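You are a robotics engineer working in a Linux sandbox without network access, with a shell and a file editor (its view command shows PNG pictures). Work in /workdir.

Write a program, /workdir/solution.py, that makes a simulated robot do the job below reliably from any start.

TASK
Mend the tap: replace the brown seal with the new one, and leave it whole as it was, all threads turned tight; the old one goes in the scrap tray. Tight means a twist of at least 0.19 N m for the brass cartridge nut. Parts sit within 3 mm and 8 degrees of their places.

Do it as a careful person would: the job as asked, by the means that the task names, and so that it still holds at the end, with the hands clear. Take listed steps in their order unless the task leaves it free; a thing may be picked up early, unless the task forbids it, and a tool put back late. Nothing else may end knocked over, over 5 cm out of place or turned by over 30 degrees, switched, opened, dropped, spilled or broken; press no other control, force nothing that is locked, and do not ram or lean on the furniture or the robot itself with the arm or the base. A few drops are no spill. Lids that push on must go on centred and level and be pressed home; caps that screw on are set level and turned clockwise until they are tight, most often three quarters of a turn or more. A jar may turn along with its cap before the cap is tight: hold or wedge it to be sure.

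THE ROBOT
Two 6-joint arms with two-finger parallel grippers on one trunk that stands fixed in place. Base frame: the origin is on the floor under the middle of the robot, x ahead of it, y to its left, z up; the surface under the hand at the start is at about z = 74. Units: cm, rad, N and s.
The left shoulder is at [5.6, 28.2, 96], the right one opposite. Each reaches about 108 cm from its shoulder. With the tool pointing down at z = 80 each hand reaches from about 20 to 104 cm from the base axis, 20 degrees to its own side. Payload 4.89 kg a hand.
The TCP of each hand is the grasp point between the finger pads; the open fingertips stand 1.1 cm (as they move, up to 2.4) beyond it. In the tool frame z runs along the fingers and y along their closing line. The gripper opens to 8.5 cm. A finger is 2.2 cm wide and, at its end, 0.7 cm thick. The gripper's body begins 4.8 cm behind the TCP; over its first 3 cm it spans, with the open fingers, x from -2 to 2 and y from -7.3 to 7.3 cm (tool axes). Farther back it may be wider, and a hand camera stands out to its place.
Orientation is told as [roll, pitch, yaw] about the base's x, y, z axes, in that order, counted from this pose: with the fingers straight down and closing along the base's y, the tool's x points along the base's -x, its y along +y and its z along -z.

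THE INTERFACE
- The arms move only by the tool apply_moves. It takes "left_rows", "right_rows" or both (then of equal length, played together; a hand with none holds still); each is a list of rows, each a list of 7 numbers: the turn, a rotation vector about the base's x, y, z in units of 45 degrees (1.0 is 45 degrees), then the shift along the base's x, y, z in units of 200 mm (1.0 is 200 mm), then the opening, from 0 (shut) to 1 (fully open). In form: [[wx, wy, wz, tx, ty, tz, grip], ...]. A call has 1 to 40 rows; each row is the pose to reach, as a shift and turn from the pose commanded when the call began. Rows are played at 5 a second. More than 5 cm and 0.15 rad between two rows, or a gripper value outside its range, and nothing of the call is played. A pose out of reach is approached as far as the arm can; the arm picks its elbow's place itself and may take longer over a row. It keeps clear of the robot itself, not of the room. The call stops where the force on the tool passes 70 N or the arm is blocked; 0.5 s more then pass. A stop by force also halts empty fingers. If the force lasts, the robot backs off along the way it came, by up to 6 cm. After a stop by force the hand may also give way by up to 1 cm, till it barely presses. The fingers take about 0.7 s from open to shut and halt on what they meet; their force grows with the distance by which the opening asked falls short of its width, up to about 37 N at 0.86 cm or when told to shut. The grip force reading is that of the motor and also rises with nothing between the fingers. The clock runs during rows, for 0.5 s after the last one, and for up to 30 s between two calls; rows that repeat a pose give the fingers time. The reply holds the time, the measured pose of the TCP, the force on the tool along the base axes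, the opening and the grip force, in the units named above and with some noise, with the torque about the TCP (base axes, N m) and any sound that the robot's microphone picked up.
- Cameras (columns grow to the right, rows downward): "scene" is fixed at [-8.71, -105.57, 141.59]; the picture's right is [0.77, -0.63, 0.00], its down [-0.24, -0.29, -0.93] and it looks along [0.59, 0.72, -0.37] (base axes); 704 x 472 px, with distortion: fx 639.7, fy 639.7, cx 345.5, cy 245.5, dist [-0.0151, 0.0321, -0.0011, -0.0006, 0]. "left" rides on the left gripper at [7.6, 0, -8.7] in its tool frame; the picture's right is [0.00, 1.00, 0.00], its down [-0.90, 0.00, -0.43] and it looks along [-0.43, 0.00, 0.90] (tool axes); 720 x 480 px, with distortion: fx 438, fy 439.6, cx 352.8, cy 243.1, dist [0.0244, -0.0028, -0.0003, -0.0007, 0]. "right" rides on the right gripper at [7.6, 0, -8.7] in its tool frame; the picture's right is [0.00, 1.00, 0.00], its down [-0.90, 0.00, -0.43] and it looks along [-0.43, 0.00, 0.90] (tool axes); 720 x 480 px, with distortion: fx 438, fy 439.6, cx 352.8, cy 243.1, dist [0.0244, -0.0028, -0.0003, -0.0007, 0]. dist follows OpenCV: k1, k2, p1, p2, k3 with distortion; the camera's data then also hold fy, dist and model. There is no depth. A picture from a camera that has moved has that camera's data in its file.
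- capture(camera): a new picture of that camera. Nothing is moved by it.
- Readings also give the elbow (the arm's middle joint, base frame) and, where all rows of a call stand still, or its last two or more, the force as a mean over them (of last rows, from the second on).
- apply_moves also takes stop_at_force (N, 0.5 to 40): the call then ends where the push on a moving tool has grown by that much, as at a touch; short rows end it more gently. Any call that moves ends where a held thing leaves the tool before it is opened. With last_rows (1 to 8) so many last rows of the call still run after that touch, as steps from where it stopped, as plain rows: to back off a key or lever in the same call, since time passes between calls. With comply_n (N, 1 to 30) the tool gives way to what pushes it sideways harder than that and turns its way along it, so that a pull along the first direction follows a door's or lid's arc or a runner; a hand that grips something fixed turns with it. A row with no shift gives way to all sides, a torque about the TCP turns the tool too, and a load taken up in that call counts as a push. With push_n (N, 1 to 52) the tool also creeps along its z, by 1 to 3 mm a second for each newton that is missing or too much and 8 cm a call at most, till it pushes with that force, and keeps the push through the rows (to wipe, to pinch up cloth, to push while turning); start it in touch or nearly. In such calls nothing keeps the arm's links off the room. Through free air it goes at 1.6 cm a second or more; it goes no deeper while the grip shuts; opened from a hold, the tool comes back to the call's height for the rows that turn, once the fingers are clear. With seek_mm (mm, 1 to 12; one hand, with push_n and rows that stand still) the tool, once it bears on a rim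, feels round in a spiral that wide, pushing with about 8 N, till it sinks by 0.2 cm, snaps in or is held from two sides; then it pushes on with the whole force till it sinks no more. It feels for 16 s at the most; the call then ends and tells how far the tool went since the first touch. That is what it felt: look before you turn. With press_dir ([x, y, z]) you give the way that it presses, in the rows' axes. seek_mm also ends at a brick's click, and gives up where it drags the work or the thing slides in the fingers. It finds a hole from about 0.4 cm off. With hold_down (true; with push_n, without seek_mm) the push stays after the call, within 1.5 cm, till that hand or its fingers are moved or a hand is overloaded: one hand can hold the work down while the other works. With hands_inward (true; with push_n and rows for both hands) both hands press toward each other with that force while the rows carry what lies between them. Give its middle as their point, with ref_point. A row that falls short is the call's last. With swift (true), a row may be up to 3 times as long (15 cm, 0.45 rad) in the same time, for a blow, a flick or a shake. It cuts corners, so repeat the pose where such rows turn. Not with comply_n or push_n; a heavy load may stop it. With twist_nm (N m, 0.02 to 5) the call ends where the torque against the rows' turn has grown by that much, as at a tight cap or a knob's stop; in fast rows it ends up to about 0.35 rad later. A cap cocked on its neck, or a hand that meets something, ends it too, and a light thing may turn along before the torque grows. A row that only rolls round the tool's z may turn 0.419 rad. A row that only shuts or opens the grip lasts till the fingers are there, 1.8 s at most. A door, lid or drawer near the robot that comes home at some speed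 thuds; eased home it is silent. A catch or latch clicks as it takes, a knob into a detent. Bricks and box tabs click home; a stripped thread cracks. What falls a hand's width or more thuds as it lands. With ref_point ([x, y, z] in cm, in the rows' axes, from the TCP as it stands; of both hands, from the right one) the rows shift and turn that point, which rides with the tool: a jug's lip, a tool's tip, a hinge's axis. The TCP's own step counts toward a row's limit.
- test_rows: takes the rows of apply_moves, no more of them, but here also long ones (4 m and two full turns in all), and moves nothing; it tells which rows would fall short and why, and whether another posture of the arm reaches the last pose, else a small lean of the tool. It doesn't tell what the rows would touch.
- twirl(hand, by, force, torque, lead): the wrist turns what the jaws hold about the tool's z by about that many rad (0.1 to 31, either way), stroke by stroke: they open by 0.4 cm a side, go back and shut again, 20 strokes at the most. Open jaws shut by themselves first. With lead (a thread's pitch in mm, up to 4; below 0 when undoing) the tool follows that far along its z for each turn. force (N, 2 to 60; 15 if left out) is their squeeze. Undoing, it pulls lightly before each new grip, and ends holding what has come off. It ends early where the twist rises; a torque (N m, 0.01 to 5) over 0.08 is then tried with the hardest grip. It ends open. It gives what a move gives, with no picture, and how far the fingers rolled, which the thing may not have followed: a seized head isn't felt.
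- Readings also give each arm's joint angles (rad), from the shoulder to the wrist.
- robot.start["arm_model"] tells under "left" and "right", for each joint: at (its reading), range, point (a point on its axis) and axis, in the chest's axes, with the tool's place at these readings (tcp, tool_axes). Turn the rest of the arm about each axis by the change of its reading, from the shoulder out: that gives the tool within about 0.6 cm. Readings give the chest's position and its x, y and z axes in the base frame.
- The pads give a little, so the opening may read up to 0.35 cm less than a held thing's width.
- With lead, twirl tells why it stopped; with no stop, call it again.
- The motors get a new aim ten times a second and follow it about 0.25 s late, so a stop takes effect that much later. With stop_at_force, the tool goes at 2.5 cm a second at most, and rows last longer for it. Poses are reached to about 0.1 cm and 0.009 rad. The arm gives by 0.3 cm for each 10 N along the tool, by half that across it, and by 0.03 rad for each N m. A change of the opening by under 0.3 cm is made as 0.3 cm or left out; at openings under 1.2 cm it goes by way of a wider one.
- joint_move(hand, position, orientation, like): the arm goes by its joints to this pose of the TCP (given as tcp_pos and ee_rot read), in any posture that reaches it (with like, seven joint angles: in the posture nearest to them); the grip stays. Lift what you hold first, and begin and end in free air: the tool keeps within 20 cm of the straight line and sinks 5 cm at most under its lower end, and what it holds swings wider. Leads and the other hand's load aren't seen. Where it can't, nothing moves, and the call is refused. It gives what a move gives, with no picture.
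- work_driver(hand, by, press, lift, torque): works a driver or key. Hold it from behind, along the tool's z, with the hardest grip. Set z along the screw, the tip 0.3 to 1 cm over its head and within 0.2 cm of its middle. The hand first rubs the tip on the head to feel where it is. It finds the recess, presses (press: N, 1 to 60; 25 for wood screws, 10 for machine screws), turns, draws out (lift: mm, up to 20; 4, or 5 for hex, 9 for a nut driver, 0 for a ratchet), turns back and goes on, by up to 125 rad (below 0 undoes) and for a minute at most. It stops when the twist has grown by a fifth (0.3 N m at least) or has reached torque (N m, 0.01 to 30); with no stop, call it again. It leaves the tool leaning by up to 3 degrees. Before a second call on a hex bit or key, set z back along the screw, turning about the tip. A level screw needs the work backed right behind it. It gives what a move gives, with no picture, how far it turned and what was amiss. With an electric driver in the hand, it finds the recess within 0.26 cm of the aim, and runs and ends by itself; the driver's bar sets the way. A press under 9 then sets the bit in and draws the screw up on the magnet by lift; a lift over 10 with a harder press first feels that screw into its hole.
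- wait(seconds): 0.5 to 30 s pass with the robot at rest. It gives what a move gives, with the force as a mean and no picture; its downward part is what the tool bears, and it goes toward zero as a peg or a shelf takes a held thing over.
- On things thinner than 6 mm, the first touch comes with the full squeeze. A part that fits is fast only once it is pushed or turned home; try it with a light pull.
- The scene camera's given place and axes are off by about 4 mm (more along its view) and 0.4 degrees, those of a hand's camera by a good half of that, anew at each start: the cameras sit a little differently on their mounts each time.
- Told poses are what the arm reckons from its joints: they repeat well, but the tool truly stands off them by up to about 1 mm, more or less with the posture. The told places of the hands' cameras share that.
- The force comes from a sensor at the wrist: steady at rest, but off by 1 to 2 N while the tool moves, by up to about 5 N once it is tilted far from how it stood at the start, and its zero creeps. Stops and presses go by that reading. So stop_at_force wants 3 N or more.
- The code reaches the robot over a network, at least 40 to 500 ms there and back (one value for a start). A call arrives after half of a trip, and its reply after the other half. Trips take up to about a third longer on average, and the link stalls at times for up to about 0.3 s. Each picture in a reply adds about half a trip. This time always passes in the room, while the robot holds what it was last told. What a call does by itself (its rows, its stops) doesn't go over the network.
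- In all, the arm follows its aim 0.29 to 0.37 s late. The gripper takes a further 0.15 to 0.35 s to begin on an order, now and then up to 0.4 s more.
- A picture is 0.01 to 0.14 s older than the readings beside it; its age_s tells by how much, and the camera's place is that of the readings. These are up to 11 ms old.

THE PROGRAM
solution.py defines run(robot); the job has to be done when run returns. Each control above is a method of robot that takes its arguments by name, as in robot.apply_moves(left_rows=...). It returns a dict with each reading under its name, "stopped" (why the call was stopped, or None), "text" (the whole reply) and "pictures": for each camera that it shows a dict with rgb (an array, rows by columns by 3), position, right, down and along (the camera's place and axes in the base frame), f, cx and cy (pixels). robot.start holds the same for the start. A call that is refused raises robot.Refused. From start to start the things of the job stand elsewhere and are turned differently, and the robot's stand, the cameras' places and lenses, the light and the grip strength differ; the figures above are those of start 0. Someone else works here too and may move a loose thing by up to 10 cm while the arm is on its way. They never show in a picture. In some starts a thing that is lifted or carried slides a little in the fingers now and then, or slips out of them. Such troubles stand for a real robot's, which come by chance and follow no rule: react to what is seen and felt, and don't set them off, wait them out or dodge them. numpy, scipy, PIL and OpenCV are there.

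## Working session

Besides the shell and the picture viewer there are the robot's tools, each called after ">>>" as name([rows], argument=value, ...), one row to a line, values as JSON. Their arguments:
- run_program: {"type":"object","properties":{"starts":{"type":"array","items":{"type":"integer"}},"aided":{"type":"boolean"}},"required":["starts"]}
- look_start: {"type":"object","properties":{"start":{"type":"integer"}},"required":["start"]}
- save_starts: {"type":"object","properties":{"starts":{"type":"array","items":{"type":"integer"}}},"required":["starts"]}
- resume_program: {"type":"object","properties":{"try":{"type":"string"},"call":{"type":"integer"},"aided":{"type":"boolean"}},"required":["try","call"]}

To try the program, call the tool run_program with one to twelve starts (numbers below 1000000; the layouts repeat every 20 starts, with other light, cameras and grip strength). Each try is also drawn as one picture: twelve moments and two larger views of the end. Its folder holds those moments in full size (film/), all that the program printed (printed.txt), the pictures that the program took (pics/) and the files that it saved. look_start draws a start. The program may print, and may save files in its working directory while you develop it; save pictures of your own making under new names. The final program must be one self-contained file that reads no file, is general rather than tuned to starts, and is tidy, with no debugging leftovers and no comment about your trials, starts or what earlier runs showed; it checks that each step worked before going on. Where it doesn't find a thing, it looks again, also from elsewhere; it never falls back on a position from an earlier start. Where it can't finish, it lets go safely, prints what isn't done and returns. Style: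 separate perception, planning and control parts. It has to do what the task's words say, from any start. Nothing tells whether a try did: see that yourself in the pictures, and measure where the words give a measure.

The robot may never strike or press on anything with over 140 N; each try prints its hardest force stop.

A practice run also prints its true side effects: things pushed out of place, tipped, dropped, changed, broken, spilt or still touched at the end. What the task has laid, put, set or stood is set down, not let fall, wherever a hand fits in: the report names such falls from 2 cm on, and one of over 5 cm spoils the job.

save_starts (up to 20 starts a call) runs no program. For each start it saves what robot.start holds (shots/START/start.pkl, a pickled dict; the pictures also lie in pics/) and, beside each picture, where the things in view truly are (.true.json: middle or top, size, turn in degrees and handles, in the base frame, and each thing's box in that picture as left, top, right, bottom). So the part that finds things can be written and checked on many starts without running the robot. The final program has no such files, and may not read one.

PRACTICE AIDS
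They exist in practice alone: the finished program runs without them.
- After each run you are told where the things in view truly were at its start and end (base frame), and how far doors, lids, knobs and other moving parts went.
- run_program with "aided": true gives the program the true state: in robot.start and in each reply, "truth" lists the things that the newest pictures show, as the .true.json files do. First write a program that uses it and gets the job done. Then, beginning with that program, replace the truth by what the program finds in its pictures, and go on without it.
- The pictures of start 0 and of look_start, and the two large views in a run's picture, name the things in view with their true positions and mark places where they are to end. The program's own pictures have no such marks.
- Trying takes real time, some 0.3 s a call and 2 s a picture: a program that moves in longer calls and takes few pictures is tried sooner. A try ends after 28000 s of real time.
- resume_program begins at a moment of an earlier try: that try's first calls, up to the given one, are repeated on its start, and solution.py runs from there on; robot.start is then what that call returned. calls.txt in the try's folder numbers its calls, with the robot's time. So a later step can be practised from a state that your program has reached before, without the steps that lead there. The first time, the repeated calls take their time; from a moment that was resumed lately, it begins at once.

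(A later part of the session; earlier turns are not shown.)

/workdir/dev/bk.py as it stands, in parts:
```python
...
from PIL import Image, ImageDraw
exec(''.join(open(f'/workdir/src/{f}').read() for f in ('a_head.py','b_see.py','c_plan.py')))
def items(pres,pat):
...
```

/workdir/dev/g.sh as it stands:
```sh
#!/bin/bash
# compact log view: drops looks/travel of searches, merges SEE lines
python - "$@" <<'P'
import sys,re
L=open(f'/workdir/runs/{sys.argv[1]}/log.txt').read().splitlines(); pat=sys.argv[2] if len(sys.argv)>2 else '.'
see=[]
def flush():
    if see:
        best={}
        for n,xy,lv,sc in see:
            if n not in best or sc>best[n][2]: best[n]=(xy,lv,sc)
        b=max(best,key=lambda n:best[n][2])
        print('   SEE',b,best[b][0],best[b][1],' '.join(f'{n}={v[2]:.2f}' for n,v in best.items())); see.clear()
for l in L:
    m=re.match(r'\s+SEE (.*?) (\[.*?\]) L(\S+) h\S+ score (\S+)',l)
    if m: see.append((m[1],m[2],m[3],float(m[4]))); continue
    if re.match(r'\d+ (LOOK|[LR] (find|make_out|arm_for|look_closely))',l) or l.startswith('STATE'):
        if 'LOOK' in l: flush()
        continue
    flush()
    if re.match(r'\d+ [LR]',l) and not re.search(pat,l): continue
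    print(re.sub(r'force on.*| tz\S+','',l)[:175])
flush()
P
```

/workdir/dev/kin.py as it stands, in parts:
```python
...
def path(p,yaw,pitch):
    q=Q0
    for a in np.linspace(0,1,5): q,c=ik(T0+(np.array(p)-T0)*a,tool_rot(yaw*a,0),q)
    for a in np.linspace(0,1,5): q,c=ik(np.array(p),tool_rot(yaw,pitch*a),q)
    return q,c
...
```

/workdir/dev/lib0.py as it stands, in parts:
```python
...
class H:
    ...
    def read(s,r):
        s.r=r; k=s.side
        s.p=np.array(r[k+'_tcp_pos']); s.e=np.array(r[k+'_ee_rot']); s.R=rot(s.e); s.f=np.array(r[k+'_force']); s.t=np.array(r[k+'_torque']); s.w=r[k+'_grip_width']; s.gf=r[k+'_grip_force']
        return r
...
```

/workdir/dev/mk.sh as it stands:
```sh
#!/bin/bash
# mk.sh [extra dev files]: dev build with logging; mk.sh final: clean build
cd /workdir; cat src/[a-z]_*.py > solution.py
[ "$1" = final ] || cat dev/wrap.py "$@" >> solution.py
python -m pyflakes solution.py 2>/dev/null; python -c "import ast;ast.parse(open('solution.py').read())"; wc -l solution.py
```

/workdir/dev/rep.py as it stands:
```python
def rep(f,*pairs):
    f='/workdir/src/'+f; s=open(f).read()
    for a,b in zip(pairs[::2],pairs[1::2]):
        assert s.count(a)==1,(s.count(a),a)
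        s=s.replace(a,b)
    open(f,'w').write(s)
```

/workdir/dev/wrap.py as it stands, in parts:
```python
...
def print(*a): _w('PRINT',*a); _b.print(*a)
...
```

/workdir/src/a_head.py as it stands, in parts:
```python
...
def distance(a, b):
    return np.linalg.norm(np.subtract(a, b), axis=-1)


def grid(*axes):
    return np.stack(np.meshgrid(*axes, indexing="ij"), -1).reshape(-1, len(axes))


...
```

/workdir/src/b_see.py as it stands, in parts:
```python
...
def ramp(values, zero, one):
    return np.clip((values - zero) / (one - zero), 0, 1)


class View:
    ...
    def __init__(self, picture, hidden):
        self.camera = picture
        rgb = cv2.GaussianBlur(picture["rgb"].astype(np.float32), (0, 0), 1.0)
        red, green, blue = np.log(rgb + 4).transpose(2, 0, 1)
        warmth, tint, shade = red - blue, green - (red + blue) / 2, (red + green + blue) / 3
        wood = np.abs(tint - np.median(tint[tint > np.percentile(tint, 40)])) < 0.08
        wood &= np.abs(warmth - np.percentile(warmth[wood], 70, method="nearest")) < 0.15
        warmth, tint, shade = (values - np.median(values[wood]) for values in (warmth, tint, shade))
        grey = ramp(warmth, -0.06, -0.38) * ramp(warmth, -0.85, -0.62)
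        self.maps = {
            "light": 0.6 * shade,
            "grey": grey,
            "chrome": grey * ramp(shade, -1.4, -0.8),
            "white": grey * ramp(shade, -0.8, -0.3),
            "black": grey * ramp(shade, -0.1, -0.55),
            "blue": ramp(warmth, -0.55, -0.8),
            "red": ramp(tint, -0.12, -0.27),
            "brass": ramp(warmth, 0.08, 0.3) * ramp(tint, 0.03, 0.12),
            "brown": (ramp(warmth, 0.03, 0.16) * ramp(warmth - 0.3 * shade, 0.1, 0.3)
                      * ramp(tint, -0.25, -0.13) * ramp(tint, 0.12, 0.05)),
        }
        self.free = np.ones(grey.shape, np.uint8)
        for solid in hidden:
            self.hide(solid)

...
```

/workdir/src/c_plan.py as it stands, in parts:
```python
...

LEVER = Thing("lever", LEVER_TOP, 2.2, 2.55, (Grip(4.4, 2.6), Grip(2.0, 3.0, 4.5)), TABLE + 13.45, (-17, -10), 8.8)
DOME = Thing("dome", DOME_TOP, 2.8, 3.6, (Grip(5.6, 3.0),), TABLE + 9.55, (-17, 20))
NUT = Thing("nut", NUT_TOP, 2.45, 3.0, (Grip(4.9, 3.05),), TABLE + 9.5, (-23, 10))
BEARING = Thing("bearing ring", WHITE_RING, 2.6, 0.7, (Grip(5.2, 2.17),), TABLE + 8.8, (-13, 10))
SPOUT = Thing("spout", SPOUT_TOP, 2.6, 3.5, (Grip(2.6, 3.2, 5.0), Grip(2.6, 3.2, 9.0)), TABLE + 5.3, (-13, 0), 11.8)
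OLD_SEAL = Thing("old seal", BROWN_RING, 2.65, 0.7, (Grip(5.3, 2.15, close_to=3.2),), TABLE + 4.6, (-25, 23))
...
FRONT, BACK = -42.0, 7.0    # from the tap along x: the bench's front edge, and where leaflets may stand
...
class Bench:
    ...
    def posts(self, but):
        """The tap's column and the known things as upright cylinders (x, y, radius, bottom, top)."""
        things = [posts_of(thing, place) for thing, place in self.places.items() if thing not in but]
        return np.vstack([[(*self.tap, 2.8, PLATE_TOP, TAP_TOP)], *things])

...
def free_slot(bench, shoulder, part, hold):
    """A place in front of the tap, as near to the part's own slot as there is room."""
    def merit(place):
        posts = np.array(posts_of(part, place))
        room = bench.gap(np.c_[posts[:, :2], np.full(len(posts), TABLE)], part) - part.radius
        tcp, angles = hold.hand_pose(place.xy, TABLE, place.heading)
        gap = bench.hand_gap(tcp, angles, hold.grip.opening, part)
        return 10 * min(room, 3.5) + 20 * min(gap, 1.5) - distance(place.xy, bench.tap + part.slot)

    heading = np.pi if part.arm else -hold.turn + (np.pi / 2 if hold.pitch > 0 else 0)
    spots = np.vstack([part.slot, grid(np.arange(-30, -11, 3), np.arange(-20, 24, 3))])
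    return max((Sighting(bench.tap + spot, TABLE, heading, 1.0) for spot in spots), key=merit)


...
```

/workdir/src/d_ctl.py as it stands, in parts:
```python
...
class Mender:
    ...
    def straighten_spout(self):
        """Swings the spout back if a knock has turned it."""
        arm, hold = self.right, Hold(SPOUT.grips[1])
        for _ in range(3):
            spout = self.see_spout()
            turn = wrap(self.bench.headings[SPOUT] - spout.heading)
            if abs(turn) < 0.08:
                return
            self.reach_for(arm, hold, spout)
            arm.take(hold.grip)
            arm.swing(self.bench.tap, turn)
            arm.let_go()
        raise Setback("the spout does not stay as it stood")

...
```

```bash
cd /workdir; K="'K':lambda w,t,s: ramp(w,0.0,0.13)*ramp(w-0.3*s,0.1,0.27),'L':lambda w,t,s: ramp(w,-0.02,0.14)*ramp(w-0.3*s,0.1,0.3)"; sed -i "s/^V=.*/V={'G':lambda w,t,s: ramp(w,0.03,0.16)*ramp(w-0.3*s,0.1,0.3),$K}/" /tmp/r.py /tmp/r2.py; python /tmp/r2.py | head -12; python /tmp/r.py; grep -h "SEE \(new\|old\) seal" runs/0[456]*/log.txt | python -c "
import sys,re,numpy as np
for n in ('new','old'): globals()[n]=[]
for l in sys.stdin:
    m=re.search(r'SEE (\w+).*score (\S+) err\[(.*?), (.*?)\]',l)
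    if m and np.hypot(float(m[3]),float(m[4]))>2.5: globals()[m[1]].append(float(m[2]))
print(len(new),sorted(new)[-12:]); print(len(old),sorted(old)[-12:])"
```

```text
close tray 56
G true [0.62 0.65 0.68 0.8 ] err [0.22 0.45 0.66]
K true [0.73 0.76 0.77 0.86] err [0.25 0.45 0.67]
L true [0.69 0.71 0.73 0.83] err [0.25 0.45 0.66]
close table 4
G true [0.57 0.57 0.57 0.58] err [0.16 0.3  0.32]
K true [0.61 0.61 0.62 0.64] err [0.24 0.29 0.31]
L true [0.58 0.58 0.58 0.59] err [0.27 0.31 0.32]
high 65
G true [0.08 0.52 0.54 0.72] err [0.26 0.51 2.35]
K true [0.05 0.55 0.59 0.83] err [0.26 0.51 2.22]
L true [0.06 0.53 0.56 0.79] err [0.28 0.51 2.26]
close 119
G true [0.2  0.69 0.75 0.8 ] err [0.21 0.46 2.27] false [0.01 0.03 0.06]
K true [0.21 0.53 0.73 0.8 ] err [0.23 0.47 2.28] false [0.02 0.04 0.12]
L true [0.2  0.7  0.74 0.8 ] err [0.22 0.45 2.29] false [0.01 0.04 0.11]
high 120
G true [0.38 0.51 0.6  0.8 ] err [0.29 0.57 1.51] false [0.02 0.06 0.11]
K true [0.   0.43 0.57 0.78] err [0.31 0.65 2.12] false [0.04 0.09 0.19]
L true [0.38 0.5  0.6  0.79] err [0.3  0.6  2.12] false [0.04 0.08 0.16]
390 [0.27, 0.28, 0.28, 0.28, 0.28, 0.28, 0.29, 0.31, 0.33, 0.34, 0.35, 0.37]
217 [0.29, 0.3, 0.31, 0.31, 0.32, 0.33, 0.34, 0.35, 0.35, 0.36, 0.37, 0.38]
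```

```bash
cd /workdir; cat > /tmp/e.py <<'E'
import sys; sys.path.insert(0,'dev')
from rep import rep
rep('b_see.py','(ramp(warmth, 0.03, 0.16) * ramp(warmth - 0.3','(ramp(warmth, -0.02, 0.14) * ramp(warmth - 0.3')
rep('c_plan.py','''        return 10 * min(room, 3.5) + 20 * min(gap, 1.5) - distance(place.xy, bench.tap + part.slot)
''','''        brink = posts[:, 0].min() - bench.tap[0] - FRONT
        return 10 * min(room, 3.5) + 20 * min(gap, 1.5) + 3 * min(brink, 12) - distance(place.xy, bench.tap + part.slot)
''',"grid(np.arange(-30, -11, 3), np.arange(-20, 24, 3))","grid(np.arange(-30, -11, 2), np.arange(-20, 25, 2))",
'''as near to the part's own slot as there is room."""''','''as near to the part's own slot as there is room, and back from the edge."""''')
E
python /tmp/e.py; time python /tmp/s.py | grep -v "('lev', -17, -10), ('dom', -17, 20), ('nut', -23, 10), ('bea', -13, 10), ('spo', -13, 0)] True"
```

```text
2 [('lev', -18, -10), ('dom', -17, 20), ('nut', -23, 10), ('bea', -13, 10), ('spo', -13, 0)] True
5 [('lev', -18, -8), ('dom', -17, 20), ('nut', -23, 10), ('bea', -13, 10), ('spo', -13, 0)] True
6 [('lev', -18, -4), ('dom', -17, 20), ('nut', -23, 10), ('bea', -13, 10), ('spo', -18, 2)] True
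10 [('lev', -18, -10), ('dom', -17, 20), ('nut', -23, 10), ('bea', -13, 10), ('spo', -13, 0)] True
13 [('lev', -18, -8), ('dom', -17, 20), ('nut', -23, 10), ('bea', -13, 10), ('spo', -13, 0)] True
15 [('lev', -18, -8), ('dom', -17, 20), ('nut', -23, 10), ('bea', -13, 10), ('spo', -13, 0)] True
real	0m32.573s
user	0m32.707s
sys	0m0.056s
```

```bash
cd /workdir; cat > /tmp/e.py <<'E'
import sys; sys.path.insert(0,'dev')
from rep import rep
rep('c_plan.py',"(-17, -10), 8.8)","(-19, -9), 8.8)","(-17, 20))","(-17, 21))","(-23, 10))","(-23, 11))","(-13, 10))","(-13, 11))","(-13, 0), 11.8)","(-13, 1), 11.8)","min(room, 3.5) + 20 * min(gap, 1.5) + 3 * min(brink, 12)","min(room, 3.0) + 20 * min(gap, 1.5) + 2 * min(brink, 10)")
E
python /tmp/e.py; time python /tmp/s.py | grep -v "('lev', -19, -9), ('dom', -17, 21), ('nut', -23, 11), ('bea', -13, 11), ('spo', -13, 1)] True"
```

```text
6 [('lev', -20, -6), ('dom', -17, 21), ('nut', -23, 11), ('bea', -13, 11), ('spo', -14, 2)] True
real	0m33.999s
user	0m34.013s
sys	0m0.079s
```

```bash
cd /workdir; dev/g.sh 063_start145 'carry_seal|grip_seal' | grep -A22 "STEP put the old" | cut -c1-210; for r in 063_start140 063_start152; do dev/g.sh $r 'carry_seal' | grep -A6 "STEP put the old" | cut -c1-210; done
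```

```text
STEP put the old seal in the scrap tray
   SEE scrap tray [70.73, 24.18] 74.0 scrap tray=0.99
190 L grip_seal_on_tap 516.6 p[67.98, -5.07, 94.97] e[-0.0, 0.9, 1.57] f[0.2, 1.1, -0.7] a7.5 w7.51 g0.1 [68.0, -6.0, 78.9] T0 Y-180 in[-12.01, 0.0, 10.72]  
191 L grip_seal_on_tap 524.6 p[67.99, -5.07, 78.87] e[-0.0, 0.9, 1.57] f[0.2, 0.7, 0.3] a7.5 w7.51 g0.1 [68.0, -6.0, 78.9] T0 Y-180 in[0.6, -0.01, 0.71]  
192 L grip_seal_on_tap 527.0 p[67.99, -5.07, 78.87] e[-0.0, 0.9, 1.57] f[-0.1, 0.7, 0.2] a3.2 w5.28 g39.9 [68.0, -6.0, 79.0] T1 Y-180 in[0.68, -0.01, 0.65]  
193 L carry_seal_off 532.0 p[67.95, -5.07, 87.55] e[-0.0, 0.9, 1.57] f[-0.4, 0.8, -0.6] a3.2 w5.28 g40.0 [68.0, -6.0, 87.6] T1 Y-180 in[0.62, -0.04, 0.7]  
194 L carry_seal_off 534.0 p[67.93, -5.08, 94.84] e[0.0, 0.9, 1.58] f[-0.6, 0.9, -0.4] a3.2 w4.11 g0.0 [67.8, -5.9, 86.7] T24 Y179 in[-5.87, 0.12, 5.7] SR 4  held thing left t
195 L carry_seal_off 535.8 p[67.93, -5.08, 94.83] e[0.0, 0.9, 1.58] f[-0.5, 0.7, -0.3] a3.2 w3.25 g0.1 [68.1, -6.0, 84.4] T17 Y179 in[-7.6, -0.18, 7.2]  
196 L carry_seal_off 537.6 p[67.93, -5.08, 94.83] e[0.0, 0.9, 1.58] f[-0.4, 0.8, -0.4] a3.2 w3.25 g0.1 [68.1, -6.0, 84.4] T17 Y179 in[-7.6, -0.18, 7.2]  
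197 L carry_seal_off 540.0 p[67.93, -5.08, 94.83] e[0.0, 0.9, 1.58] f[-0.3, 0.9, -0.3] a7.3 w7.36 g0.1 [68.1, -6.0, 84.4] T17 Y179 in[-7.6, -0.18, 7.2]  
PRINT Trying again to put the old seal in the scrap tray: the fingers did not find it.
   SEE scrap tray [70.73, 24.21] 74.0 scrap tray=0.99
200 L grip_seal_on_tap 551.6 p[68.02, -5.02, 95.01] e[0.0, 0.9, 1.58] f[0.4, 0.5, 0.1] a7.5 w7.51 g0.0 [68.1, -6.0, 84.4] T17 Y179 in[-7.67, -0.07, 7.39]  
201 L grip_seal_on_tap 557.2 p[67.98, -5.03, 84.76] e[0.0, 0.9, 1.58] f[0.8, 0.9, 0.2] a7.5 w7.51 g0.0 [68.1, -6.0, 84.4] T17 Y179 in[0.33, -0.11, 0.98]  
202 L grip_seal_on_tap 560.2 p[68.02, -4.98, 84.83] e[-0.0, 0.9, 1.57] f[2.3, 1.4, 1.9] a3.2 w5.28 g40.1 [68.1, -6.0, 84.2] T14 Y179 in[0.14, -0.07, 1.19]  
203 L carry_seal_off 562.8 p[68.01, -5.0, 87.49] e[0.0, 0.9, 1.57] f[0.5, 1.1, -0.9] a3.2 w5.28 g39.4 [68.0, -6.0, 86.9] T14 Y179 in[0.16, 0.01, 1.15]  
204 L carry_seal_off 564.9 p[68.01, -5.03, 94.95] e[0.0, 0.9, 1.58] f[-0.2, 0.7, -0.6] a3.2 w3.28 g4.1 [68.0, -6.2, 93.8] T15 Y179 in[-0.17, 0.02, 1.63]  
205 L carry_seal_off 566.6 p[68.01, -5.03, 94.94] e[0.0, 0.9, 1.58] f[-0.3, 0.6, -0.5] a3.2 w3.28 g3.8 [68.0, -6.2, 93.8] T15 Y179 in[-0.16, 0.02, 1.63]  
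206 L carry_seal_off 568.4 p[68.01, -5.03, 94.94] e[0.0, 0.9, 1.58] f[-0.3, 0.8, -0.5] a3.2 w3.28 g3.5 [68.0, -6.2, 93.8] T15 Y179 in[-0.16, 0.02, 1.63]  
PRINT [drop] [70.0, 21.0, 95.0]
207 L carry_seal_off 572.3 p[70.72, 23.92, 94.98] e[0.0, 0.7, 1.57] f[-0.2, 0.3, 0.5] a3.2 w6.84 g0.1 [74.1, 22.3, 74.7] T180 Y-140 in[-11.82, -3.37, 16.56]  heard: thud
208 L carry_seal_off 574.5 p[70.72, 23.92, 94.98] e[0.0, 0.7, 1.57] f[-0.1, 0.5, 0.3] a7.3 w7.36 g0.0 [74.1, 22.3, 74.7] T180 Y-140 in[-11.82, -3.37, 16.56]  
PRINT Trying again to put the old seal in the scrap tray: it slipped out of the fingers.
STEP put the old seal in the scrap tray
   SEE scrap tray [71.28, 33.87] 74.0 scrap tray=0.99
   SEE scrap tray [71.3, 33.8] 74.0 scrap tray=0.99
228 L carry_seal_off 510.4 p[68.04, 4.82, 87.52] e[-0.0, 0.9, 1.57] f[-0.2, -1.3, -0.1] a3.2 w5.28 g30.7 [68.0, 4.0, 87.6] T1 Y-180 in[0.57, 0.04, 0.59]  
229 L carry_seal_off 511.9 p[68.05, 4.82, 94.99] e[0.0, 0.9, 1.57] f[-0.5, -1.7, -0.7] a3.2 w3.32 g3.7 [68.0, 3.9, 94.3] T0 Y-180 in[0.03, 0.05, 1.15]  
230 L carry_seal_off 513.2 p[68.05, 4.82, 94.99] e[0.0, 0.9, 1.57] f[-0.5, -1.7, -0.5] a3.2 w3.32 g3.8 [68.0, 3.9, 94.3] T0 Y-180 in[0.03, 0.05, 1.15]  
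231 L carry_seal_off 514.5 p[68.05, 4.82, 94.99] e[0.0, 0.9, 1.57] f[-0.5, -1.7, -0.5] a3.2 w3.32 g3.4 [68.0, 3.9, 94.3] T0 Y-180 in[0.03, 0.05, 1.15]  
STEP put the old seal in the scrap tray
   SEE scrap tray [76.03, 24.17] 74.0 scrap tray=0.99
   SEE scrap tray [76.04, 24.18] 74.0 scrap tray=0.99
180 L carry_seal_off 402.9 p[72.96, -4.97, 87.48] e[-0.0, 0.9, 1.57] f[-0.6, -0.6, -1.9] a3.2 w5.28 g34.6 [73.0, -6.0, 87.5] T1 Y-180 in[0.66, -0.04, 0.79]  
181 L carry_seal_off 404.6 p[72.99, -5.04, 95.02] e[0.0, 0.9, 1.58] f[-0.1, -0.3, -1.7] a3.2 w3.36 g0.7 [73.0, -6.2, 93.6] T1 Y-180 in[-0.39, -0.01, 1.79] SR 4  held thing lef
182 L carry_seal_off 406.0 p[72.97, -5.05, 95.0] e[0.0, 0.9, 1.58] f[0.1, -0.3, -1.6] a3.2 w3.28 g3.5 [73.0, -6.2, 93.6] T1 Y-180 in[-0.38, -0.03, 1.77]  
183 L carry_seal_off 407.3 p[72.97, -5.05, 95.0] e[0.0, 0.9, 1.58] f[0.4, -0.3, -1.3] a3.2 w3.28 g3.9 [73.0, -6.2, 93.6] T1 Y-180 in[-0.38, -0.03, 1.77]  
```

```bash
cd /workdir; python - <<'E'
import glob,re
out=[]
for f in sorted(glob.glob('runs/0[456]*/log.txt')):
    L=[l for l in open(f).read().splitlines()]
    for i,l in enumerate(L):
        if ' L carry_seal_off' in l and re.search(r', 87\.\d+\] e',l) and 'in[' in L[i+1]:
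            g=lambda s:float(re.search(r'in\[.*?, .*?, (.*?)\]',s)[1])
            out.append((f.split('/')[1][:3],round(g(L[i+1])-g(l),1))); break
print(len(out),sorted(x[1] for x in out))
E
grep -n "STATE" runs/063_start152/log.txt | cut -c1-60; cat dev/_mid.py | head -30; cat dev/mid.py | head -40
```

```text
36 [0.5, 0.5, 0.5, 0.5, 0.5, 0.5, 0.5, 0.5, 0.5, 0.6, 0.6, 0.6, 0.6, 0.6, 0.6, 0.6, 0.6, 0.6, 0.6, 0.6, 0.6, 0.6, 0.6, 0.6, 0.7, 0.7, 0.7, 0.8, 0.8, 0.8, 0.8, 0.9, 0.9, 1.0, 1.0, 5.0]
20:STATE {'n': 11, 'tap': [73.112, -5.896], 'bias': [0.322, 
35:STATE {'n': 23, 'tap': [73.112, -5.896], 'bias': [0.322, 
42:STATE {'n': 28, 'tap': [73.112, -5.896], 'bias': [0.322, 
55:STATE {'n': 39, 'tap': [73.112, -5.896], 'bias': [0.322, 
114:STATE {'n': 96, 'tap': [72.98, -5.97], 'bias': [0.322, 0
128:STATE {'n': 108, 'tap': [72.98, -5.97], 'bias': [0.322, 
219:STATE {'n': 170, 'tap': [72.98, -5.97], 'bias': [0.322, 
248:STATE {'n': 193, 'tap': [72.98, -5.97], 'bias': [0.322, 
442:STATE {'n': 352, 'tap': [72.98, -5.97], 'bias': [0.322, 
462:STATE {'n': 369, 'tap': [72.98, -5.97], 'bias': [0.322, 
481:STATE {'n': 385, 'tap': [72.98, -5.97], 'bias': [0.322, 
552:STATE {'n': 453, 'tap': [72.98, -5.97], 'bias': [0.322, 
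571:STATE {'n': 469, 'tap': [72.98, -5.97], 'bias': [0.322, 
607:STATE {'n': 501, 'tap': [72.98, -5.97], 'bias': [0.322, 

_S={'n': 122, 'tap': [68.01, -0.99], 'bias': [0.07, -0.151], 'headings': {'lever': 3.131, 'spout': 2.2639}, 'handled': ['bearing ring', 'dome', 'lever', 'spout', 'nut'], 'places': {'seal rest': ([59.26, -16.57], 74.0, -1.275), 'lever': ([44.16, -4.04], 74.0, 3.131), 'dome': ([40.16, 17.96], 74.0, -3.142), 'nut': ([44.01, 7.01], 74.0, -3.142), 'bearing ring': ([55.01, -1.99], 74.0, -3.142), 'spout': ([56.01, 9.01], 74.0, 2.264)}, 'angles': [[0.0, 0.0, 0.0], [-0.878, 0.0, 0.0]]}
_T={t.name:t for t in (*STACK,OLD_SEAL,NEW_SEAL,SCRAP_TRAY,SEAL_REST)}
def _mender(robot):
    m=Mender(_Proxy(robot)); b=m.bench=Bench(np.array(_S['tap'])); m.right.bias=np.array(_S['bias'])
    b.headings={_T[k]:v for k,v in _S['headings'].items()}; b.handled={_T[k] for k in _S['handled']}
    b.places={_T[k]:Sighting(np.array(v[0]),v[1],v[2],1.0) for k,v in _S['places'].items()}
    for a,g in zip((m.left,m.right),_S['angles']): a.angles=np.array(g); a.opening=min(a.width,OPEN)
    _ST.update(left=m.left,right=m.right); return m
def _steps(m,a,b=None):
    S=list(m.steps()); f=lambda x:next(i for i,s in enumerate(S) if x in s[0])
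    for n,s in S[f(a):f(b or a)+1]: m.persist(n,s)
_LYING=[('lever',(36.3,-4.8),3.14),('dome',(41.2,18.4),0),('nut',(44,7),0),('spout',(53.3,11.1),2.27)]
def run(robot):
    m=_mender(robot); b=m.bench
    for a in (m.left,m.right): a.angles=np.array(robot.start[a.side+'_ee_rot'][::-1])
    for part,xy,h in _LYING: b.places[_T[part]]=Sighting(np.array(xy),TABLE,h,1.0)
    for part,xy,h in _LYING:
        b.places.pop(_T[part]); m.persist('take off the '+part,partial(m.take_off,_T[part]))
        t=_true(part); print(part,t and (t[0]['centre'],t[0]['tilt']))
import sys,re
# mid.py run 'STEP regex' body.py : dev build that resumes before the given step
L=open(f'/workdir/runs/{sys.argv[1]}/log.txt').read().splitlines()
i=next(i for i,l in enumerate(L) if l.startswith('STEP') and re.search(sys.argv[2],l))
st=[l for l in L[:i] if l.startswith('STATE')][-1][6:]
open('/workdir/dev/_mid.py','w').write('''
_S='''+st+'''
_T={t.name:t for t in (*STACK,OLD_SEAL,NEW_SEAL,SCRAP_TRAY,SEAL_REST)}
def _mender(robot):
    m=Mender(_Proxy(robot)); b=m.bench=Bench(np.array(_S['tap'])); m.right.bias=np.array(_S['bias'])
    b.headings={_T[k]:v for k,v in _S['headings'].items()}; b.handled={_T[k] for k in _S['handled']}
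    b.places={_T[k]:Sighting(np.array(v[0]),v[1],v[2],1.0) for k,v in _S['places'].items()}
    for a,g in zip((m.left,m.right),_S['angles']): a.angles=np.array(g); a.opening=min(a.width,OPEN)
    _ST.update(left=m.left,right=m.right); return m
def _steps(m,a,b=None):
    S=list(m.steps()); f=lambda x:next(i for i,s in enumerate(S) if x in s[0])
    for n,s in S[f(a):f(b or a)+1]: m.persist(n,s)
'''+open(sys.argv[3]).read())
print('resume at call',eval(st)['n'])
import os; os.system('/workdir/dev/mk.sh dev/_mid.py')
```

```bash
cd /workdir; cat > /tmp/e.py <<'E'
import sys; sys.path.insert(0,'dev')
from rep import rep
rep('d_ctl.py',"if abs(turn) < 0.08:","if abs(turn) < 0.06:")
E
python /tmp/e.py; cp -r src dev/src_v6; dev/mk.sh
```

```text
1347 solution.py
```

>>> run_program(starts=[154,206,202,205,210,213,215,217,219,201,203,208], aided=true)

```text
start 154: the program ran to its end; ended at 560 s after 271 calls; force stops 0; side effects: none; picture: runs/064_start154/film.png
truly, at the start (base frame, cm): new seal middle [55.7, -25.5, 75.7], turned -76.0 degrees; chrome spout middle [65.0, -2.4, 81.0], turned -140.0 degrees; white bearing ring middle [68.0, -5.9, 83.2], turned -90.0 degrees; chrome dome middle [68.0, -6.0, 85.4], turned -90.0 degrees; tap lever middle [64.7, -6.0, 88.7], turned -90.0 degrees; brown seal middle [68.0, -6.0, 79.0], turned -90.0 degrees; scrap tray top [71.0, 24.0, 74.4], turned -90.0 degrees; tap leaflet middle [88.8, -28.1, 87.3], turned -93.0 degrees; seal rest middle [55.7, -25.5, 74.7], turned -76.0 degrees; scrap tray middle [71.0, 24.0, 75.2], turned -90.0 degrees
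truly, at the end (base frame, cm): new seal middle [68.0, -5.9, 79.0], turned -91.0 degrees; chrome spout middle [65.0, -2.4, 81.0], turned -140.0 degrees; white bearing ring middle [54.0, 4.0, 74.3], turned -94.0 degrees; chrome dome middle [51.0, 15.0, 75.8], turned -90.0 degrees; blue cartridge middle [68.0, -6.0, 86.0], turned -90.0 degrees; brass cartridge nut middle [45.1, 5.0, 75.5], turned -101.0 degrees; tap lever middle [45.8, -15.0, 75.3], turned -90.0 degrees; brown seal middle [71.1, 23.4, 74.7], turned -90.0 degrees; scrap tray top [71.0, 24.0, 74.4], turned -90.0 degrees; scrap tray middle [71.0, 24.0, 75.2], turned -90.0 degrees
Could not put back the bearing ring: there is no way to take the bearing ring.
Not done: put back the bearing ring; put back the nut; put back the dome; put back the lever.

start 206: the program ran to its end; ended at 592 s after 275 calls; force stops 0; side effects: none; picture: runs/064_start206/film.png
truly, at the start (base frame, cm): new seal middle [59.0, -25.1, 75.7], turned -51.0 degrees; chrome spout middle [70.0, -7.4, 81.0], turned -140.0 degrees; white bearing ring middle [73.0, -11.0, 83.2], turned -90.0 degrees; chrome dome middle [73.0, -11.0, 85.4], turned -90.0 degrees; tap lever middle [69.7, -11.0, 88.7], turned -90.0 degrees; brown seal middle [73.0, -11.0, 79.0], turned -90.0 degrees; scrap tray top [76.0, 19.0, 74.4], turned -90.0 degrees; seal rest middle [59.0, -25.1, 74.7], turned -51.0 degrees
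truly, at the end (base frame, cm): new seal middle [73.0, -11.0, 79.0], turned -91.0 degrees; chrome spout middle [70.0, -7.4, 81.0], turned -140.0 degrees; white bearing ring middle [59.0, -1.1, 74.3], turned -144.0 degrees; chrome dome middle [56.0, 9.8, 75.8], turned -90.0 degrees; blue cartridge middle [73.0, -11.0, 86.0], turned -90.0 degrees; brass cartridge nut middle [50.0, 0.0, 75.5], turned -101.0 degrees; tap lever middle [49.7, -17.2, 75.3], turned -91.0 degrees; brown seal middle [76.1, 17.9, 74.7], turned -90.0 degrees; scrap tray top [76.0, 19.0, 74.4], turned -90.0 degrees; seal rest middle [58.9, -25.1, 74.7], turned -51.0 degrees; flow meter middle [66.2, 52.5, 79.3], turned -90.0 degrees; flow meter middle [66.2, 59.1, 79.3], turned -90.0 degrees; scrap tray middle [76.0, 19.0, 75.2], turned -90.0 degrees
Could not put back the bearing ring: there is no way to take the bearing ring.
Not done: put back the bearing ring; put back the nut; put back the dome; put back the lever.

start 202: the program ran to its end; ended at 596 s after 281 calls; force stops 0; side effects: none; picture: runs/064_start202/film.png
truly, at the start (base frame, cm): new seal middle [58.6, -19.0, 75.7], turned -89.0 degrees; chrome spout middle [65.0, 2.6, 81.0], turned -140.0 degrees; white bearing ring middle [68.0, -1.0, 83.2], turned -90.0 degrees; chrome dome middle [68.0, -1.0, 85.4], turned -90.0 degrees; tap lever middle [64.7, -1.0, 88.7], turned -90.0 degrees; brown seal middle [68.0, -1.0, 79.0], turned -90.0 degrees; scrap tray top [71.0, 29.0, 74.4], turned -90.0 degrees; seal rest middle [58.6, -19.0, 74.7], turned -89.0 degrees; scrap tray middle [71.0, 29.0, 75.2], turned -90.0 degrees
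truly, at the end (base frame, cm): new seal middle [68.0, -1.0, 79.0], turned -92.0 degrees; chrome spout middle [65.1, 2.6, 81.0], turned -140.0 degrees; white bearing ring middle [53.9, 9.0, 74.3], turned -163.0 degrees; chrome dome middle [51.0, 20.0, 75.8], turned -88.0 degrees; blue cartridge middle [68.0, -1.0, 86.0], turned -90.0 degrees; brass cartridge nut middle [45.1, 10.1, 75.5], turned -101.0 degrees; tap lever middle [45.7, -10.0, 75.3], turned -90.0 degrees; brown seal middle [71.1, 28.2, 74.7], turned -90.0 degrees; scrap tray top [71.0, 29.0, 74.4], turned -90.0 degrees; flow meter middle [61.2, 55.9, 79.3], turned -90.0 degrees; flow meter middle [61.2, 62.5, 79.3], turned -90.0 degrees; flow meter middle [61.2, 69.1, 79.3], turned -90.0 degrees; brass air vent middle [67.6, 55.9, 79.1], turned -90.0 degrees; scrap tray middle [71.0, 29.0, 75.2], turned -90.0 degrees; brass air vent middle [67.6, 62.5, 79.1], turned -90.0 degrees; seal rest middle [58.8, -18.9, 74.7], turned -89.0 degrees
Could not put back the bearing ring: there is no way to take the bearing ring.
Not done: put back the bearing ring; put back the nut; put back the dome; put back the lever.

start 205: the program ran to its end; ended at 760 s after 349 calls; force stops 0; side effects: none; picture: runs/064_start205/film.png
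truly, at the start (base frame, cm): new seal middle [57.0, -24.3, 75.7], turned -86.0 degrees; chrome spout middle [65.0, -2.4, 81.0], turned -140.0 degrees; white bearing ring middle [68.0, -6.0, 83.2], turned -90.0 degrees; chrome dome middle [68.0, -6.0, 85.4], turned -90.0 degrees; tap lever middle [64.7, -6.0, 88.7], turned -90.0 degrees; brown seal middle [68.0, -6.0, 79.0], turned -90.0 degrees; scrap tray top [71.0, 24.0, 74.4], turned -90.0 degrees; seal rest middle [57.0, -24.3, 74.7], turned -86.0 degrees; tap leaflet middle [87.3, -31.6, 87.3], turned -101.0 degrees; scrap tray middle [71.0, 24.0, 75.2], turned -90.0 degrees
truly, at the end (base frame, cm): new seal middle [68.0, -6.0, 79.0], turned -92.0 degrees; chrome spout middle [65.0, -2.4, 81.0], turned -139.0 degrees; white bearing ring middle [54.1, 4.0, 74.3], turned -95.0 degrees; chrome dome middle [51.0, 15.0, 75.8], turned -92.0 degrees; blue cartridge middle [68.0, -6.0, 86.0], turned -90.0 degrees; brass cartridge nut middle [45.0, 5.0, 75.5], turned -101.0 degrees; tap lever middle [45.7, -15.0, 75.3], turned -89.0 degrees; brown seal middle [71.1, 23.0, 74.7], turned -89.0 degrees; scrap tray top [71.0, 24.0, 74.4], turned -90.0 degrees; flow meter middle [61.2, 57.5, 79.3], turned -90.0 degrees; flow meter middle [61.2, 50.9, 79.3], turned -90.0 degrees; flow meter middle [61.2, 64.1, 79.3], turned -90.0 degrees; brass air vent middle [67.6, 57.5, 79.1], turned -90.0 degrees; brass air vent middle [67.6, 50.9, 79.1], turned -90.0 degrees; scrap tray middle [71.0, 24.0, 75.2], turned -90.0 degrees; flow meter middle [67.6, 64.1, 79.3], turned -90.0 degrees
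Trying again to put back the bearing ring: the fingers did not find it.
Trying again to put back the bearing ring: it slipped out of the fingers.
Could not put back the bearing ring: there is no way to take the bearing ring.
Not done: put back the bearing ring; put back the nut; put back the dome; put back the lever.

start 210: the program ran to its end; ended at 598 s after 274 calls; force stops 0; side effects: none; picture: runs/064_start210/film.png
truly, at the start (base frame, cm): new seal middle [53.3, -14.1, 75.7], turned -93.0 degrees; chrome spout middle [60.0, 7.6, 81.0], turned -140.0 degrees; white bearing ring middle [63.0, 4.0, 83.2], turned -90.0 degrees; chrome dome middle [63.0, 4.0, 85.4], turned -90.0 degrees; tap lever middle [59.7, 4.0, 88.7], turned -90.0 degrees; brown seal middle [63.0, 4.0, 79.0], turned -90.0 degrees; scrap tray top [66.0, 34.0, 74.4], turned -90.0 degrees; scrap tray middle [66.0, 34.0, 75.2], turned -90.0 degrees; brass air vent middle [62.6, 60.9, 79.1], turned -90.0 degrees; seal rest middle [53.3, -14.1, 74.7], turned -93.0 degrees; dial thermometer middle [69.2, 63.5, 77.8], turned -90.0 degrees; flow meter middle [56.2, 60.9, 79.3], turned -90.0 degrees; brass air vent middle [62.6, 67.5, 79.1], turned -90.0 degrees; manifold leaflet middle [90.9, 62.0, 87.3], turned -90.0 degrees; tap leaflet middle [83.9, -10.1, 87.3], turned -107.0 degrees; parts block middle [62.5, 67.5, 75.3], turned -90.0 degrees
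truly, at the end (base frame, cm): new seal middle [63.0, 4.0, 79.0], turned -91.0 degrees; chrome spout middle [60.1, 7.6, 81.0], turned -140.0 degrees; white bearing ring middle [49.0, 14.0, 74.3], turned -157.0 degrees; chrome dome middle [46.0, 24.8, 75.8], turned -90.0 degrees; blue cartridge middle [63.0, 4.0, 86.0], turned -90.0 degrees; brass cartridge nut middle [40.1, 15.0, 75.5], turned -101.0 degrees; tap lever middle [40.7, -5.1, 75.3], turned -90.0 degrees; brown seal middle [65.8, 33.1, 74.7], turned -90.0 degrees; scrap tray top [66.0, 34.0, 74.4], turned -90.0 degrees; flow meter middle [56.2, 60.9, 79.3], turned -90.0 degrees; flow meter middle [56.2, 67.5, 79.3], turned -90.0 degrees; brass air vent middle [62.6, 60.9, 79.1], turned -90.0 degrees; brass air vent middle [62.6, 67.5, 79.1], turned -90.0 degrees; scrap tray middle [66.0, 34.0, 75.2], turned -90.0 degrees; flow meter middle [62.6, 74.1, 79.3], turned -90.0 degrees; seal rest middle [53.2, -14.1, 74.7], turned -93.0 degrees
Could not put back the bearing ring: there is no way to take the bearing ring.
Not done: put back the bearing ring; put back the nut; put back the dome; put back the lever.

start 213: the program ran to its end; ended at 744 s after 350 calls; force stops 0; side effects: none; picture: runs/064_start213/film.png
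truly, at the start (base frame, cm): new seal middle [59.0, -16.0, 75.7], turned -74.0 degrees; chrome spout middle [65.0, 2.6, 81.0], turned -140.0 degrees; white bearing ring middle [68.0, -1.0, 83.2], turned -90.0 degrees; chrome dome middle [68.0, -1.0, 85.4], turned -90.0 degrees; tap lever middle [64.7, -1.0, 88.7], turned -90.0 degrees; brown seal middle [68.0, -1.0, 79.0], turned -90.0 degrees; scrap tray top [71.0, 29.0, 74.4], turned -90.0 degrees; brass air vent middle [67.6, 55.9, 79.1], turned -90.0 degrees; flow meter middle [61.2, 55.9, 79.3], turned -90.0 degrees; scrap tray middle [71.0, 29.0, 75.2], turned -90.0 degrees; dial thermometer middle [74.2, 58.5, 77.8], turned -90.0 degrees; brass air vent middle [67.6, 62.5, 79.1], turned -90.0 degrees; flow meter middle [61.2, 62.5, 79.3], turned -90.0 degrees; seal rest middle [59.0, -16.0, 74.7], turned -74.0 degrees; parts block middle [67.5, 62.5, 75.3], turned -90.0 degrees; dial thermometer middle [74.2, 66.5, 77.8], turned -90.0 degrees
truly, at the end (base frame, cm): new seal middle [68.0, -1.0, 79.0], turned -96.0 degrees; chrome spout middle [65.1, 2.6, 81.0], turned -141.0 degrees; white bearing ring middle [54.0, 9.1, 74.3], turned -103.0 degrees; chrome dome middle [51.0, 20.1, 75.8], turned -90.0 degrees; blue cartridge middle [68.0, -1.0, 86.0], turned -90.0 degrees; brass cartridge nut middle [45.1, 10.1, 75.5], turned -101.0 degrees; tap lever middle [45.7, -9.9, 75.3], turned -90.0 degrees; brown seal middle [71.1, 28.4, 74.7], turned -90.0 degrees; scrap tray top [71.0, 29.0, 74.4], turned -90.0 degrees; flow meter middle [61.2, 55.9, 79.3], turned -90.0 degrees; flow meter middle [61.2, 62.5, 79.3], turned -90.0 degrees; flow meter middle [61.2, 69.1, 79.3], turned -90.0 degrees; brass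 air vent middle [67.6, 55.9, 79.1], turned -90.0 degrees; seal rest middle [59.1, -15.8, 74.7], turned -74.0 degrees; scrap tray middle [71.0, 29.0, 75.2], turned -90.0 degrees; brass air vent middle [67.6, 62.5, 79.1], turned -90.0 degrees
Trying again to fit the new seal: it slipped out of the fingers.
Could not put back the bearing ring: there is no way to take the bearing ring.
Not done: put back the bearing ring; put back the nut; put back the dome; put back the lever.

start 215: the program ran to its end; ended at 599 s after 265 calls; force stops 0; side effects: none; picture: runs/064_start215/film.png
truly, at the start (base frame, cm): new seal middle [60.5, -25.1, 75.7], turned -90.0 degrees; chrome spout middle [70.0, -2.4, 81.0], turned -140.0 degrees; white bearing ring middle [73.0, -6.0, 83.2], turned -90.0 degrees; chrome dome middle [73.0, -6.0, 85.4], turned -90.0 degrees; tap lever middle [69.7, -6.0, 88.7], turned -90.0 degrees; brown seal middle [73.0, -6.0, 79.0], turned -90.0 degrees; scrap tray top [76.0, 24.0, 74.4], turned -90.0 degrees; seal rest middle [60.5, -25.1, 74.7], turned -90.0 degrees
truly, at the end (base frame, cm): new seal middle [73.0, -6.0, 79.0], turned -88.0 degrees; chrome spout middle [70.0, -2.5, 81.0], turned -140.0 degrees; white bearing ring middle [59.0, 4.0, 74.3], turned -83.0 degrees; chrome dome middle [56.0, 15.0, 75.8], turned -90.0 degrees; blue cartridge middle [73.0, -6.0, 86.0], turned -90.0 degrees; brass cartridge nut middle [50.0, 5.0, 75.5], turned -101.0 degrees; tap lever middle [50.7, -15.0, 75.3], turned -90.0 degrees; brown seal middle [76.0, 23.0, 74.7], turned -90.0 degrees; scrap tray top [76.0, 24.0, 74.4], turned -90.0 degrees; flow meter middle [66.2, 57.5, 79.3], turned -90.0 degrees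; flow meter middle [66.2, 50.9, 79.3], turned -90.0 degrees; flow meter middle [66.2, 64.1, 79.3], turned -90.0 degrees; scrap tray middle [76.0, 24.0, 75.2], turned -90.0 degrees
Could not put back the bearing ring: there is no way to take the bearing ring.
Not done: put back the bearing ring; put back the nut; put back the dome; put back the lever.

start 217: the program ran to its end; ended at 1366 s after 545 calls; force stops 0; side effects: tap seal on the floor; picture: runs/064_start217/film.png
truly, at the start (base frame, cm): new seal middle [64.9, -31.3, 75.7], turned -122.0 degrees; chrome spout middle [65.0, 2.6, 81.0], turned -140.0 degrees; white bearing ring middle [68.0, -1.0, 83.2], turned -90.0 degrees; chrome dome middle [68.0, -1.0, 85.4], turned -90.0 degrees; tap lever middle [64.7, -1.0, 88.7], turned -90.0 degrees; brown seal middle [68.0, -1.0, 79.0], turned -90.0 degrees; scrap tray top [71.0, 29.0, 74.4], turned -90.0 degrees; seal rest middle [64.9, -31.3, 74.7], turned -122.0 degrees; scrap tray middle [71.0, 29.0, 75.2], turned -90.0 degrees; tap leaflet middle [89.0, -25.7, 87.3], turned -81.0 degrees; flow meter middle [61.2, 55.9, 79.3], turned -90.0 degrees
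truly, at the end (base frame, cm): chrome spout middle [50.4, 0.0, 75.7], turned -90.0 degrees; white bearing ring middle [54.0, 9.0, 74.3], turned -92.0 degrees; chrome dome middle [51.0, 20.0, 75.8], turned -90.0 degrees; blue cartridge middle [68.0, -1.0, 86.0], turned -90.0 degrees; brass cartridge nut middle [45.0, 10.0, 75.5], turned -101.0 degrees; tap lever middle [45.8, -9.9, 75.3], turned -90.0 degrees; brown seal middle [71.1, 27.8, 74.7], turned -89.0 degrees; scrap tray top [71.0, 29.0, 74.4], turned -90.0 degrees; tap leaflet middle [89.0, -25.7, 87.3], turned -81.0 degrees; seal rest middle [72.6, -43.0, 74.7], turned -91.0 degrees; flow meter middle [61.2, 55.9, 79.3], turned -90.0 degrees; flow meter middle [61.2, 62.5, 79.3], turned -90.0 degrees; flow meter middle [61.2, 69.1, 79.3], turned -90.0 degrees; brass air vent middle [67.6, 55.9, 79.1], turned -90.0 degrees; brass air vent middle [67.6, 62.5, 79.1], turned -90.0 degrees
Trying again to fit the new seal: it slipped out of the fingers.
Trying again to fit the new seal: it slipped out of the fingers.
Trying again to fit the new seal: the new seal is nowhere to be seen.
Trying again to fit the new seal: the new seal is nowhere to be seen.
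Trying again to fit the new seal: the new seal is nowhere to be seen.
Trying again to fit the new seal: the new seal is nowhere to be seen.
Trying again to fit the new seal: the new seal is nowhere to be seen.
Trying again to fit the new seal: the new seal is nowhere to be seen.
Could not fit the new seal: too many setbacks.
Not done: fit the new seal; put back the spout; put back the bearing ring; put back the nut; put back the dome; put back the lever.

start 219: the program ran to its end; ended at 606 s after 272 calls; force stops 0; side effects: none; picture: runs/064_start219/film.png
truly, at the start (base frame, cm): new seal middle [65.6, -11.7, 75.7], turned -129.0 degrees; chrome spout middle [70.0, 7.6, 81.0], turned -140.0 degrees; white bearing ring middle [73.0, 4.0, 83.2], turned -90.0 degrees; chrome dome middle [73.0, 4.0, 85.4], turned -90.0 degrees; tap lever middle [69.7, 4.0, 88.7], turned -90.0 degrees; brown seal middle [73.0, 4.0, 79.0], turned -90.0 degrees; scrap tray top [76.0, 34.0, 74.4], turned -90.0 degrees; scrap tray middle [76.0, 34.0, 75.2], turned -90.0 degrees; seal rest middle [65.6, -11.7, 74.7], turned -129.0 degrees
truly, at the end (base frame, cm): new seal middle [73.0, 4.0, 79.0], turned -91.0 degrees; chrome spout middle [70.1, 7.6, 81.0], turned -141.0 degrees; white bearing ring middle [59.1, 14.0, 74.3], turned -139.0 degrees; chrome dome middle [55.9, 24.9, 75.8], turned -90.0 degrees; blue cartridge middle [73.0, 4.0, 86.0], turned -90.0 degrees; brass cartridge nut middle [50.0, 15.0, 75.5], turned -102.0 degrees; tap lever middle [50.7, -5.1, 75.3], turned -90.0 degrees; brown seal middle [76.2, 32.8, 74.7], turned -91.0 degrees; scrap tray top [76.0, 34.0, 74.4], turned -90.0 degrees; flow meter middle [66.2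, 60.9, 79.3], turned -90.0 degrees; scrap tray middle [76.0, 34.0, 75.2], turned -90.0 degrees; seal rest middle [65.6, -11.6, 74.7], turned -129.0 degrees; flow meter middle [66.2, 67.5, 79.3], turned -90.0 degrees
Could not put back the bearing ring: there is no way to take the bearing ring.
Not done: put back the bearing ring; put back the nut; put back the dome; put back the lever.

start 201: the program ran to its end; ended at 721 s after 294 calls; force stops 0; side effects: none; picture: runs/064_start201/film.png
truly, at the start (base frame, cm): new seal middle [65.6, -23.4, 75.7], turned -105.0 degrees; chrome spout middle [65.0, -2.4, 81.0], turned -140.0 degrees; white bearing ring middle [68.0, -6.0, 83.2], turned -90.0 degrees; chrome dome middle [68.0, -6.0, 85.4], turned -90.0 degrees; tap lever middle [64.7, -6.0, 88.7], turned -90.0 degrees; brown seal middle [68.0, -6.0, 79.0], turned -90.0 degrees; scrap tray top [71.0, 24.0, 74.4], turned -90.0 degrees; scrap tray middle [71.0, 24.0, 75.2], turned -90.0 degrees; flow meter middle [61.2, 50.9, 79.3], turned -90.0 degrees; brass air vent middle [67.6, 50.9, 79.1], turned -90.0 degrees; flow meter middle [61.2, 57.5, 79.3], turned -90.0 degrees; seal rest middle [65.6, -23.4, 74.7], turned -105.0 degrees; dial thermometer middle [74.2, 53.5, 77.8], turned -90.0 degrees; brass air vent middle [67.6, 57.5, 79.1], turned -90.0 degrees
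truly, at the end (base frame, cm): new seal middle [68.0, -6.0, 79.0], turned -90.0 degrees; chrome spout middle [65.0, -2.4, 81.0], turned -140.0 degrees; white bearing ring middle [53.9, 4.0, 74.3], turned -149.0 degrees; chrome dome middle [51.0, 15.0, 75.8], turned -90.0 degrees; blue cartridge middle [68.0, -6.0, 86.0], turned -90.0 degrees; brass cartridge nut middle [45.1, 5.0, 75.5], turned -101.0 degrees; tap lever middle [45.8, -14.9, 75.3], turned -90.0 degrees; brown seal middle [71.1, 23.1, 74.7], turned -90.0 degrees; scrap tray top [71.0, 24.0, 74.4], turned -90.0 degrees; flow meter middle [61.2, 57.5, 79.3], turned -90.0 degrees; flow meter middle [61.2, 50.9, 79.3], turned -90.0 degrees; flow meter middle [61.2, 64.1, 79.3], turned -90.0 degrees; brass air vent middle [67.6, 57.5, 79.1], turned -90.0 degrees; brass air vent middle [67.6, 50.9, 79.1], turned -90.0 degrees; scrap tray middle [71.0, 24.0, 75.2], turned -90.0 degrees
Trying again to put back the spout: the fingers did not find it.
Could not put back the bearing ring: there is no way to take the bearing ring.
Not done: put back the bearing ring; put back the nut; put back the dome; put back the lever.

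start 203: the program ran to its end; ended at 619 s after 274 calls; force stops 0; side effects: none; picture: runs/064_start203/film.png
truly, at the start (base frame, cm): new seal middle [53.5, -27.1, 75.7], turned -123.0 degrees; chrome spout middle [60.0, 2.6, 81.0], turned -140.0 degrees; white bearing ring middle [63.0, -1.0, 83.2], turned -90.0 degrees; chrome dome middle [63.0, -1.0, 85.4], turned -90.0 degrees; tap lever middle [59.7, -1.0, 88.7], turned -90.0 degrees; brown seal middle [63.0, -1.0, 79.0], turned -90.0 degrees; scrap tray top [66.0, 29.0, 74.4], turned -90.0 degrees; scrap tray middle [66.0, 29.0, 75.2], turned -90.0 degrees; seal rest middle [53.5, -27.1, 74.7], turned -123.0 degrees; brass air vent middle [62.6, 55.9, 79.1], turned -90.0 degrees; flow meter middle [56.2, 55.9, 79.3], turned -90.0 degrees; tap leaflet middle [88.0, -25.1, 87.3], turned -80.0 degrees
truly, at the end (base frame, cm): new seal middle [63.0, -1.0, 79.0], turned -90.0 degrees; chrome spout middle [60.0, 2.6, 81.0], turned -140.0 degrees; white bearing ring middle [48.9, 9.0, 74.3], turned -106.0 degrees; chrome dome middle [46.0, 20.1, 75.8], turned -90.0 degrees; blue cartridge middle [63.0, -1.0, 86.0], turned -90.0 degrees; brass cartridge nut middle [40.0, 10.0, 75.5], turned -101.0 degrees; tap lever middle [40.7, -10.0, 75.3], turned -89.0 degrees; brown seal middle [66.2, 28.1, 74.7], turned -89.0 degrees; scrap tray top [66.0, 29.0, 74.4], turned -90.0 degrees; flow meter middle [56.2, 55.9, 79.3], turned -90.0 degrees; flow meter middle [56.2, 62.5, 79.3], turned -90.0 degrees; brass air vent middle [62.6, 55.9, 79.1], turned -90.0 degrees; brass air vent middle [62.6, 62.5, 79.1], turned -90.0 degrees; flow meter middle [62.6, 69.1, 79.3], turned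 -90.0 degrees; scrap tray middle [66.0, 29.0, 75.2], turned -90.0 degrees; parts block middle [62.5, 62.5, 75.3], turned -90.0 degrees
Could not put back the bearing ring: there is no way to take the bearing ring.
Not done: put back the bearing ring; put back the nut; put back the dome; put back the lever.

start 208: the program ran to its end; ended at 1007 s after 450 calls; force stops 0; side effects: none; picture: runs/064_start208/film.png
truly, at the start (base frame, cm): new seal middle [55.7, -20.5, 75.7], turned -120.0 degrees; chrome spout middle [65.0, 12.6, 81.0], turned -140.0 degrees; white bearing ring middle [68.0, 9.0, 83.2], turned -90.0 degrees; chrome dome middle [68.0, 9.0, 85.4], turned -90.0 degrees; tap lever middle [64.7, 9.0, 88.7], turned -90.0 degrees; brown seal middle [68.0, 9.0, 79.0], turned -90.0 degrees; scrap tray top [71.0, 39.0, 74.4], turned -90.0 degrees
truly, at the end (base frame, cm): new seal middle [68.0, 9.0, 79.0], turned -91.0 degrees; chrome spout middle [65.1, 12.6, 81.0], turned -141.0 degrees; chrome dome middle [68.0, 9.0, 85.3], turned -90.0 degrees; tap lever middle [64.7, 9.1, 88.7], turned -91.0 degrees; brown seal middle [71.3, 38.2, 74.7], turned -90.0 degrees; scrap tray top [71.0, 39.0, 74.4], turned -90.0 degrees; tap leaflet middle [94.2, -5.6, 87.3], turned -90.0 degrees; brass air vent middle [67.6, 65.9, 79.1], turned -90.0 degrees
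Trying again to take off the lever: it slipped out of the fingers.
The tap is mended and the old seal lies in the scrap tray.
```

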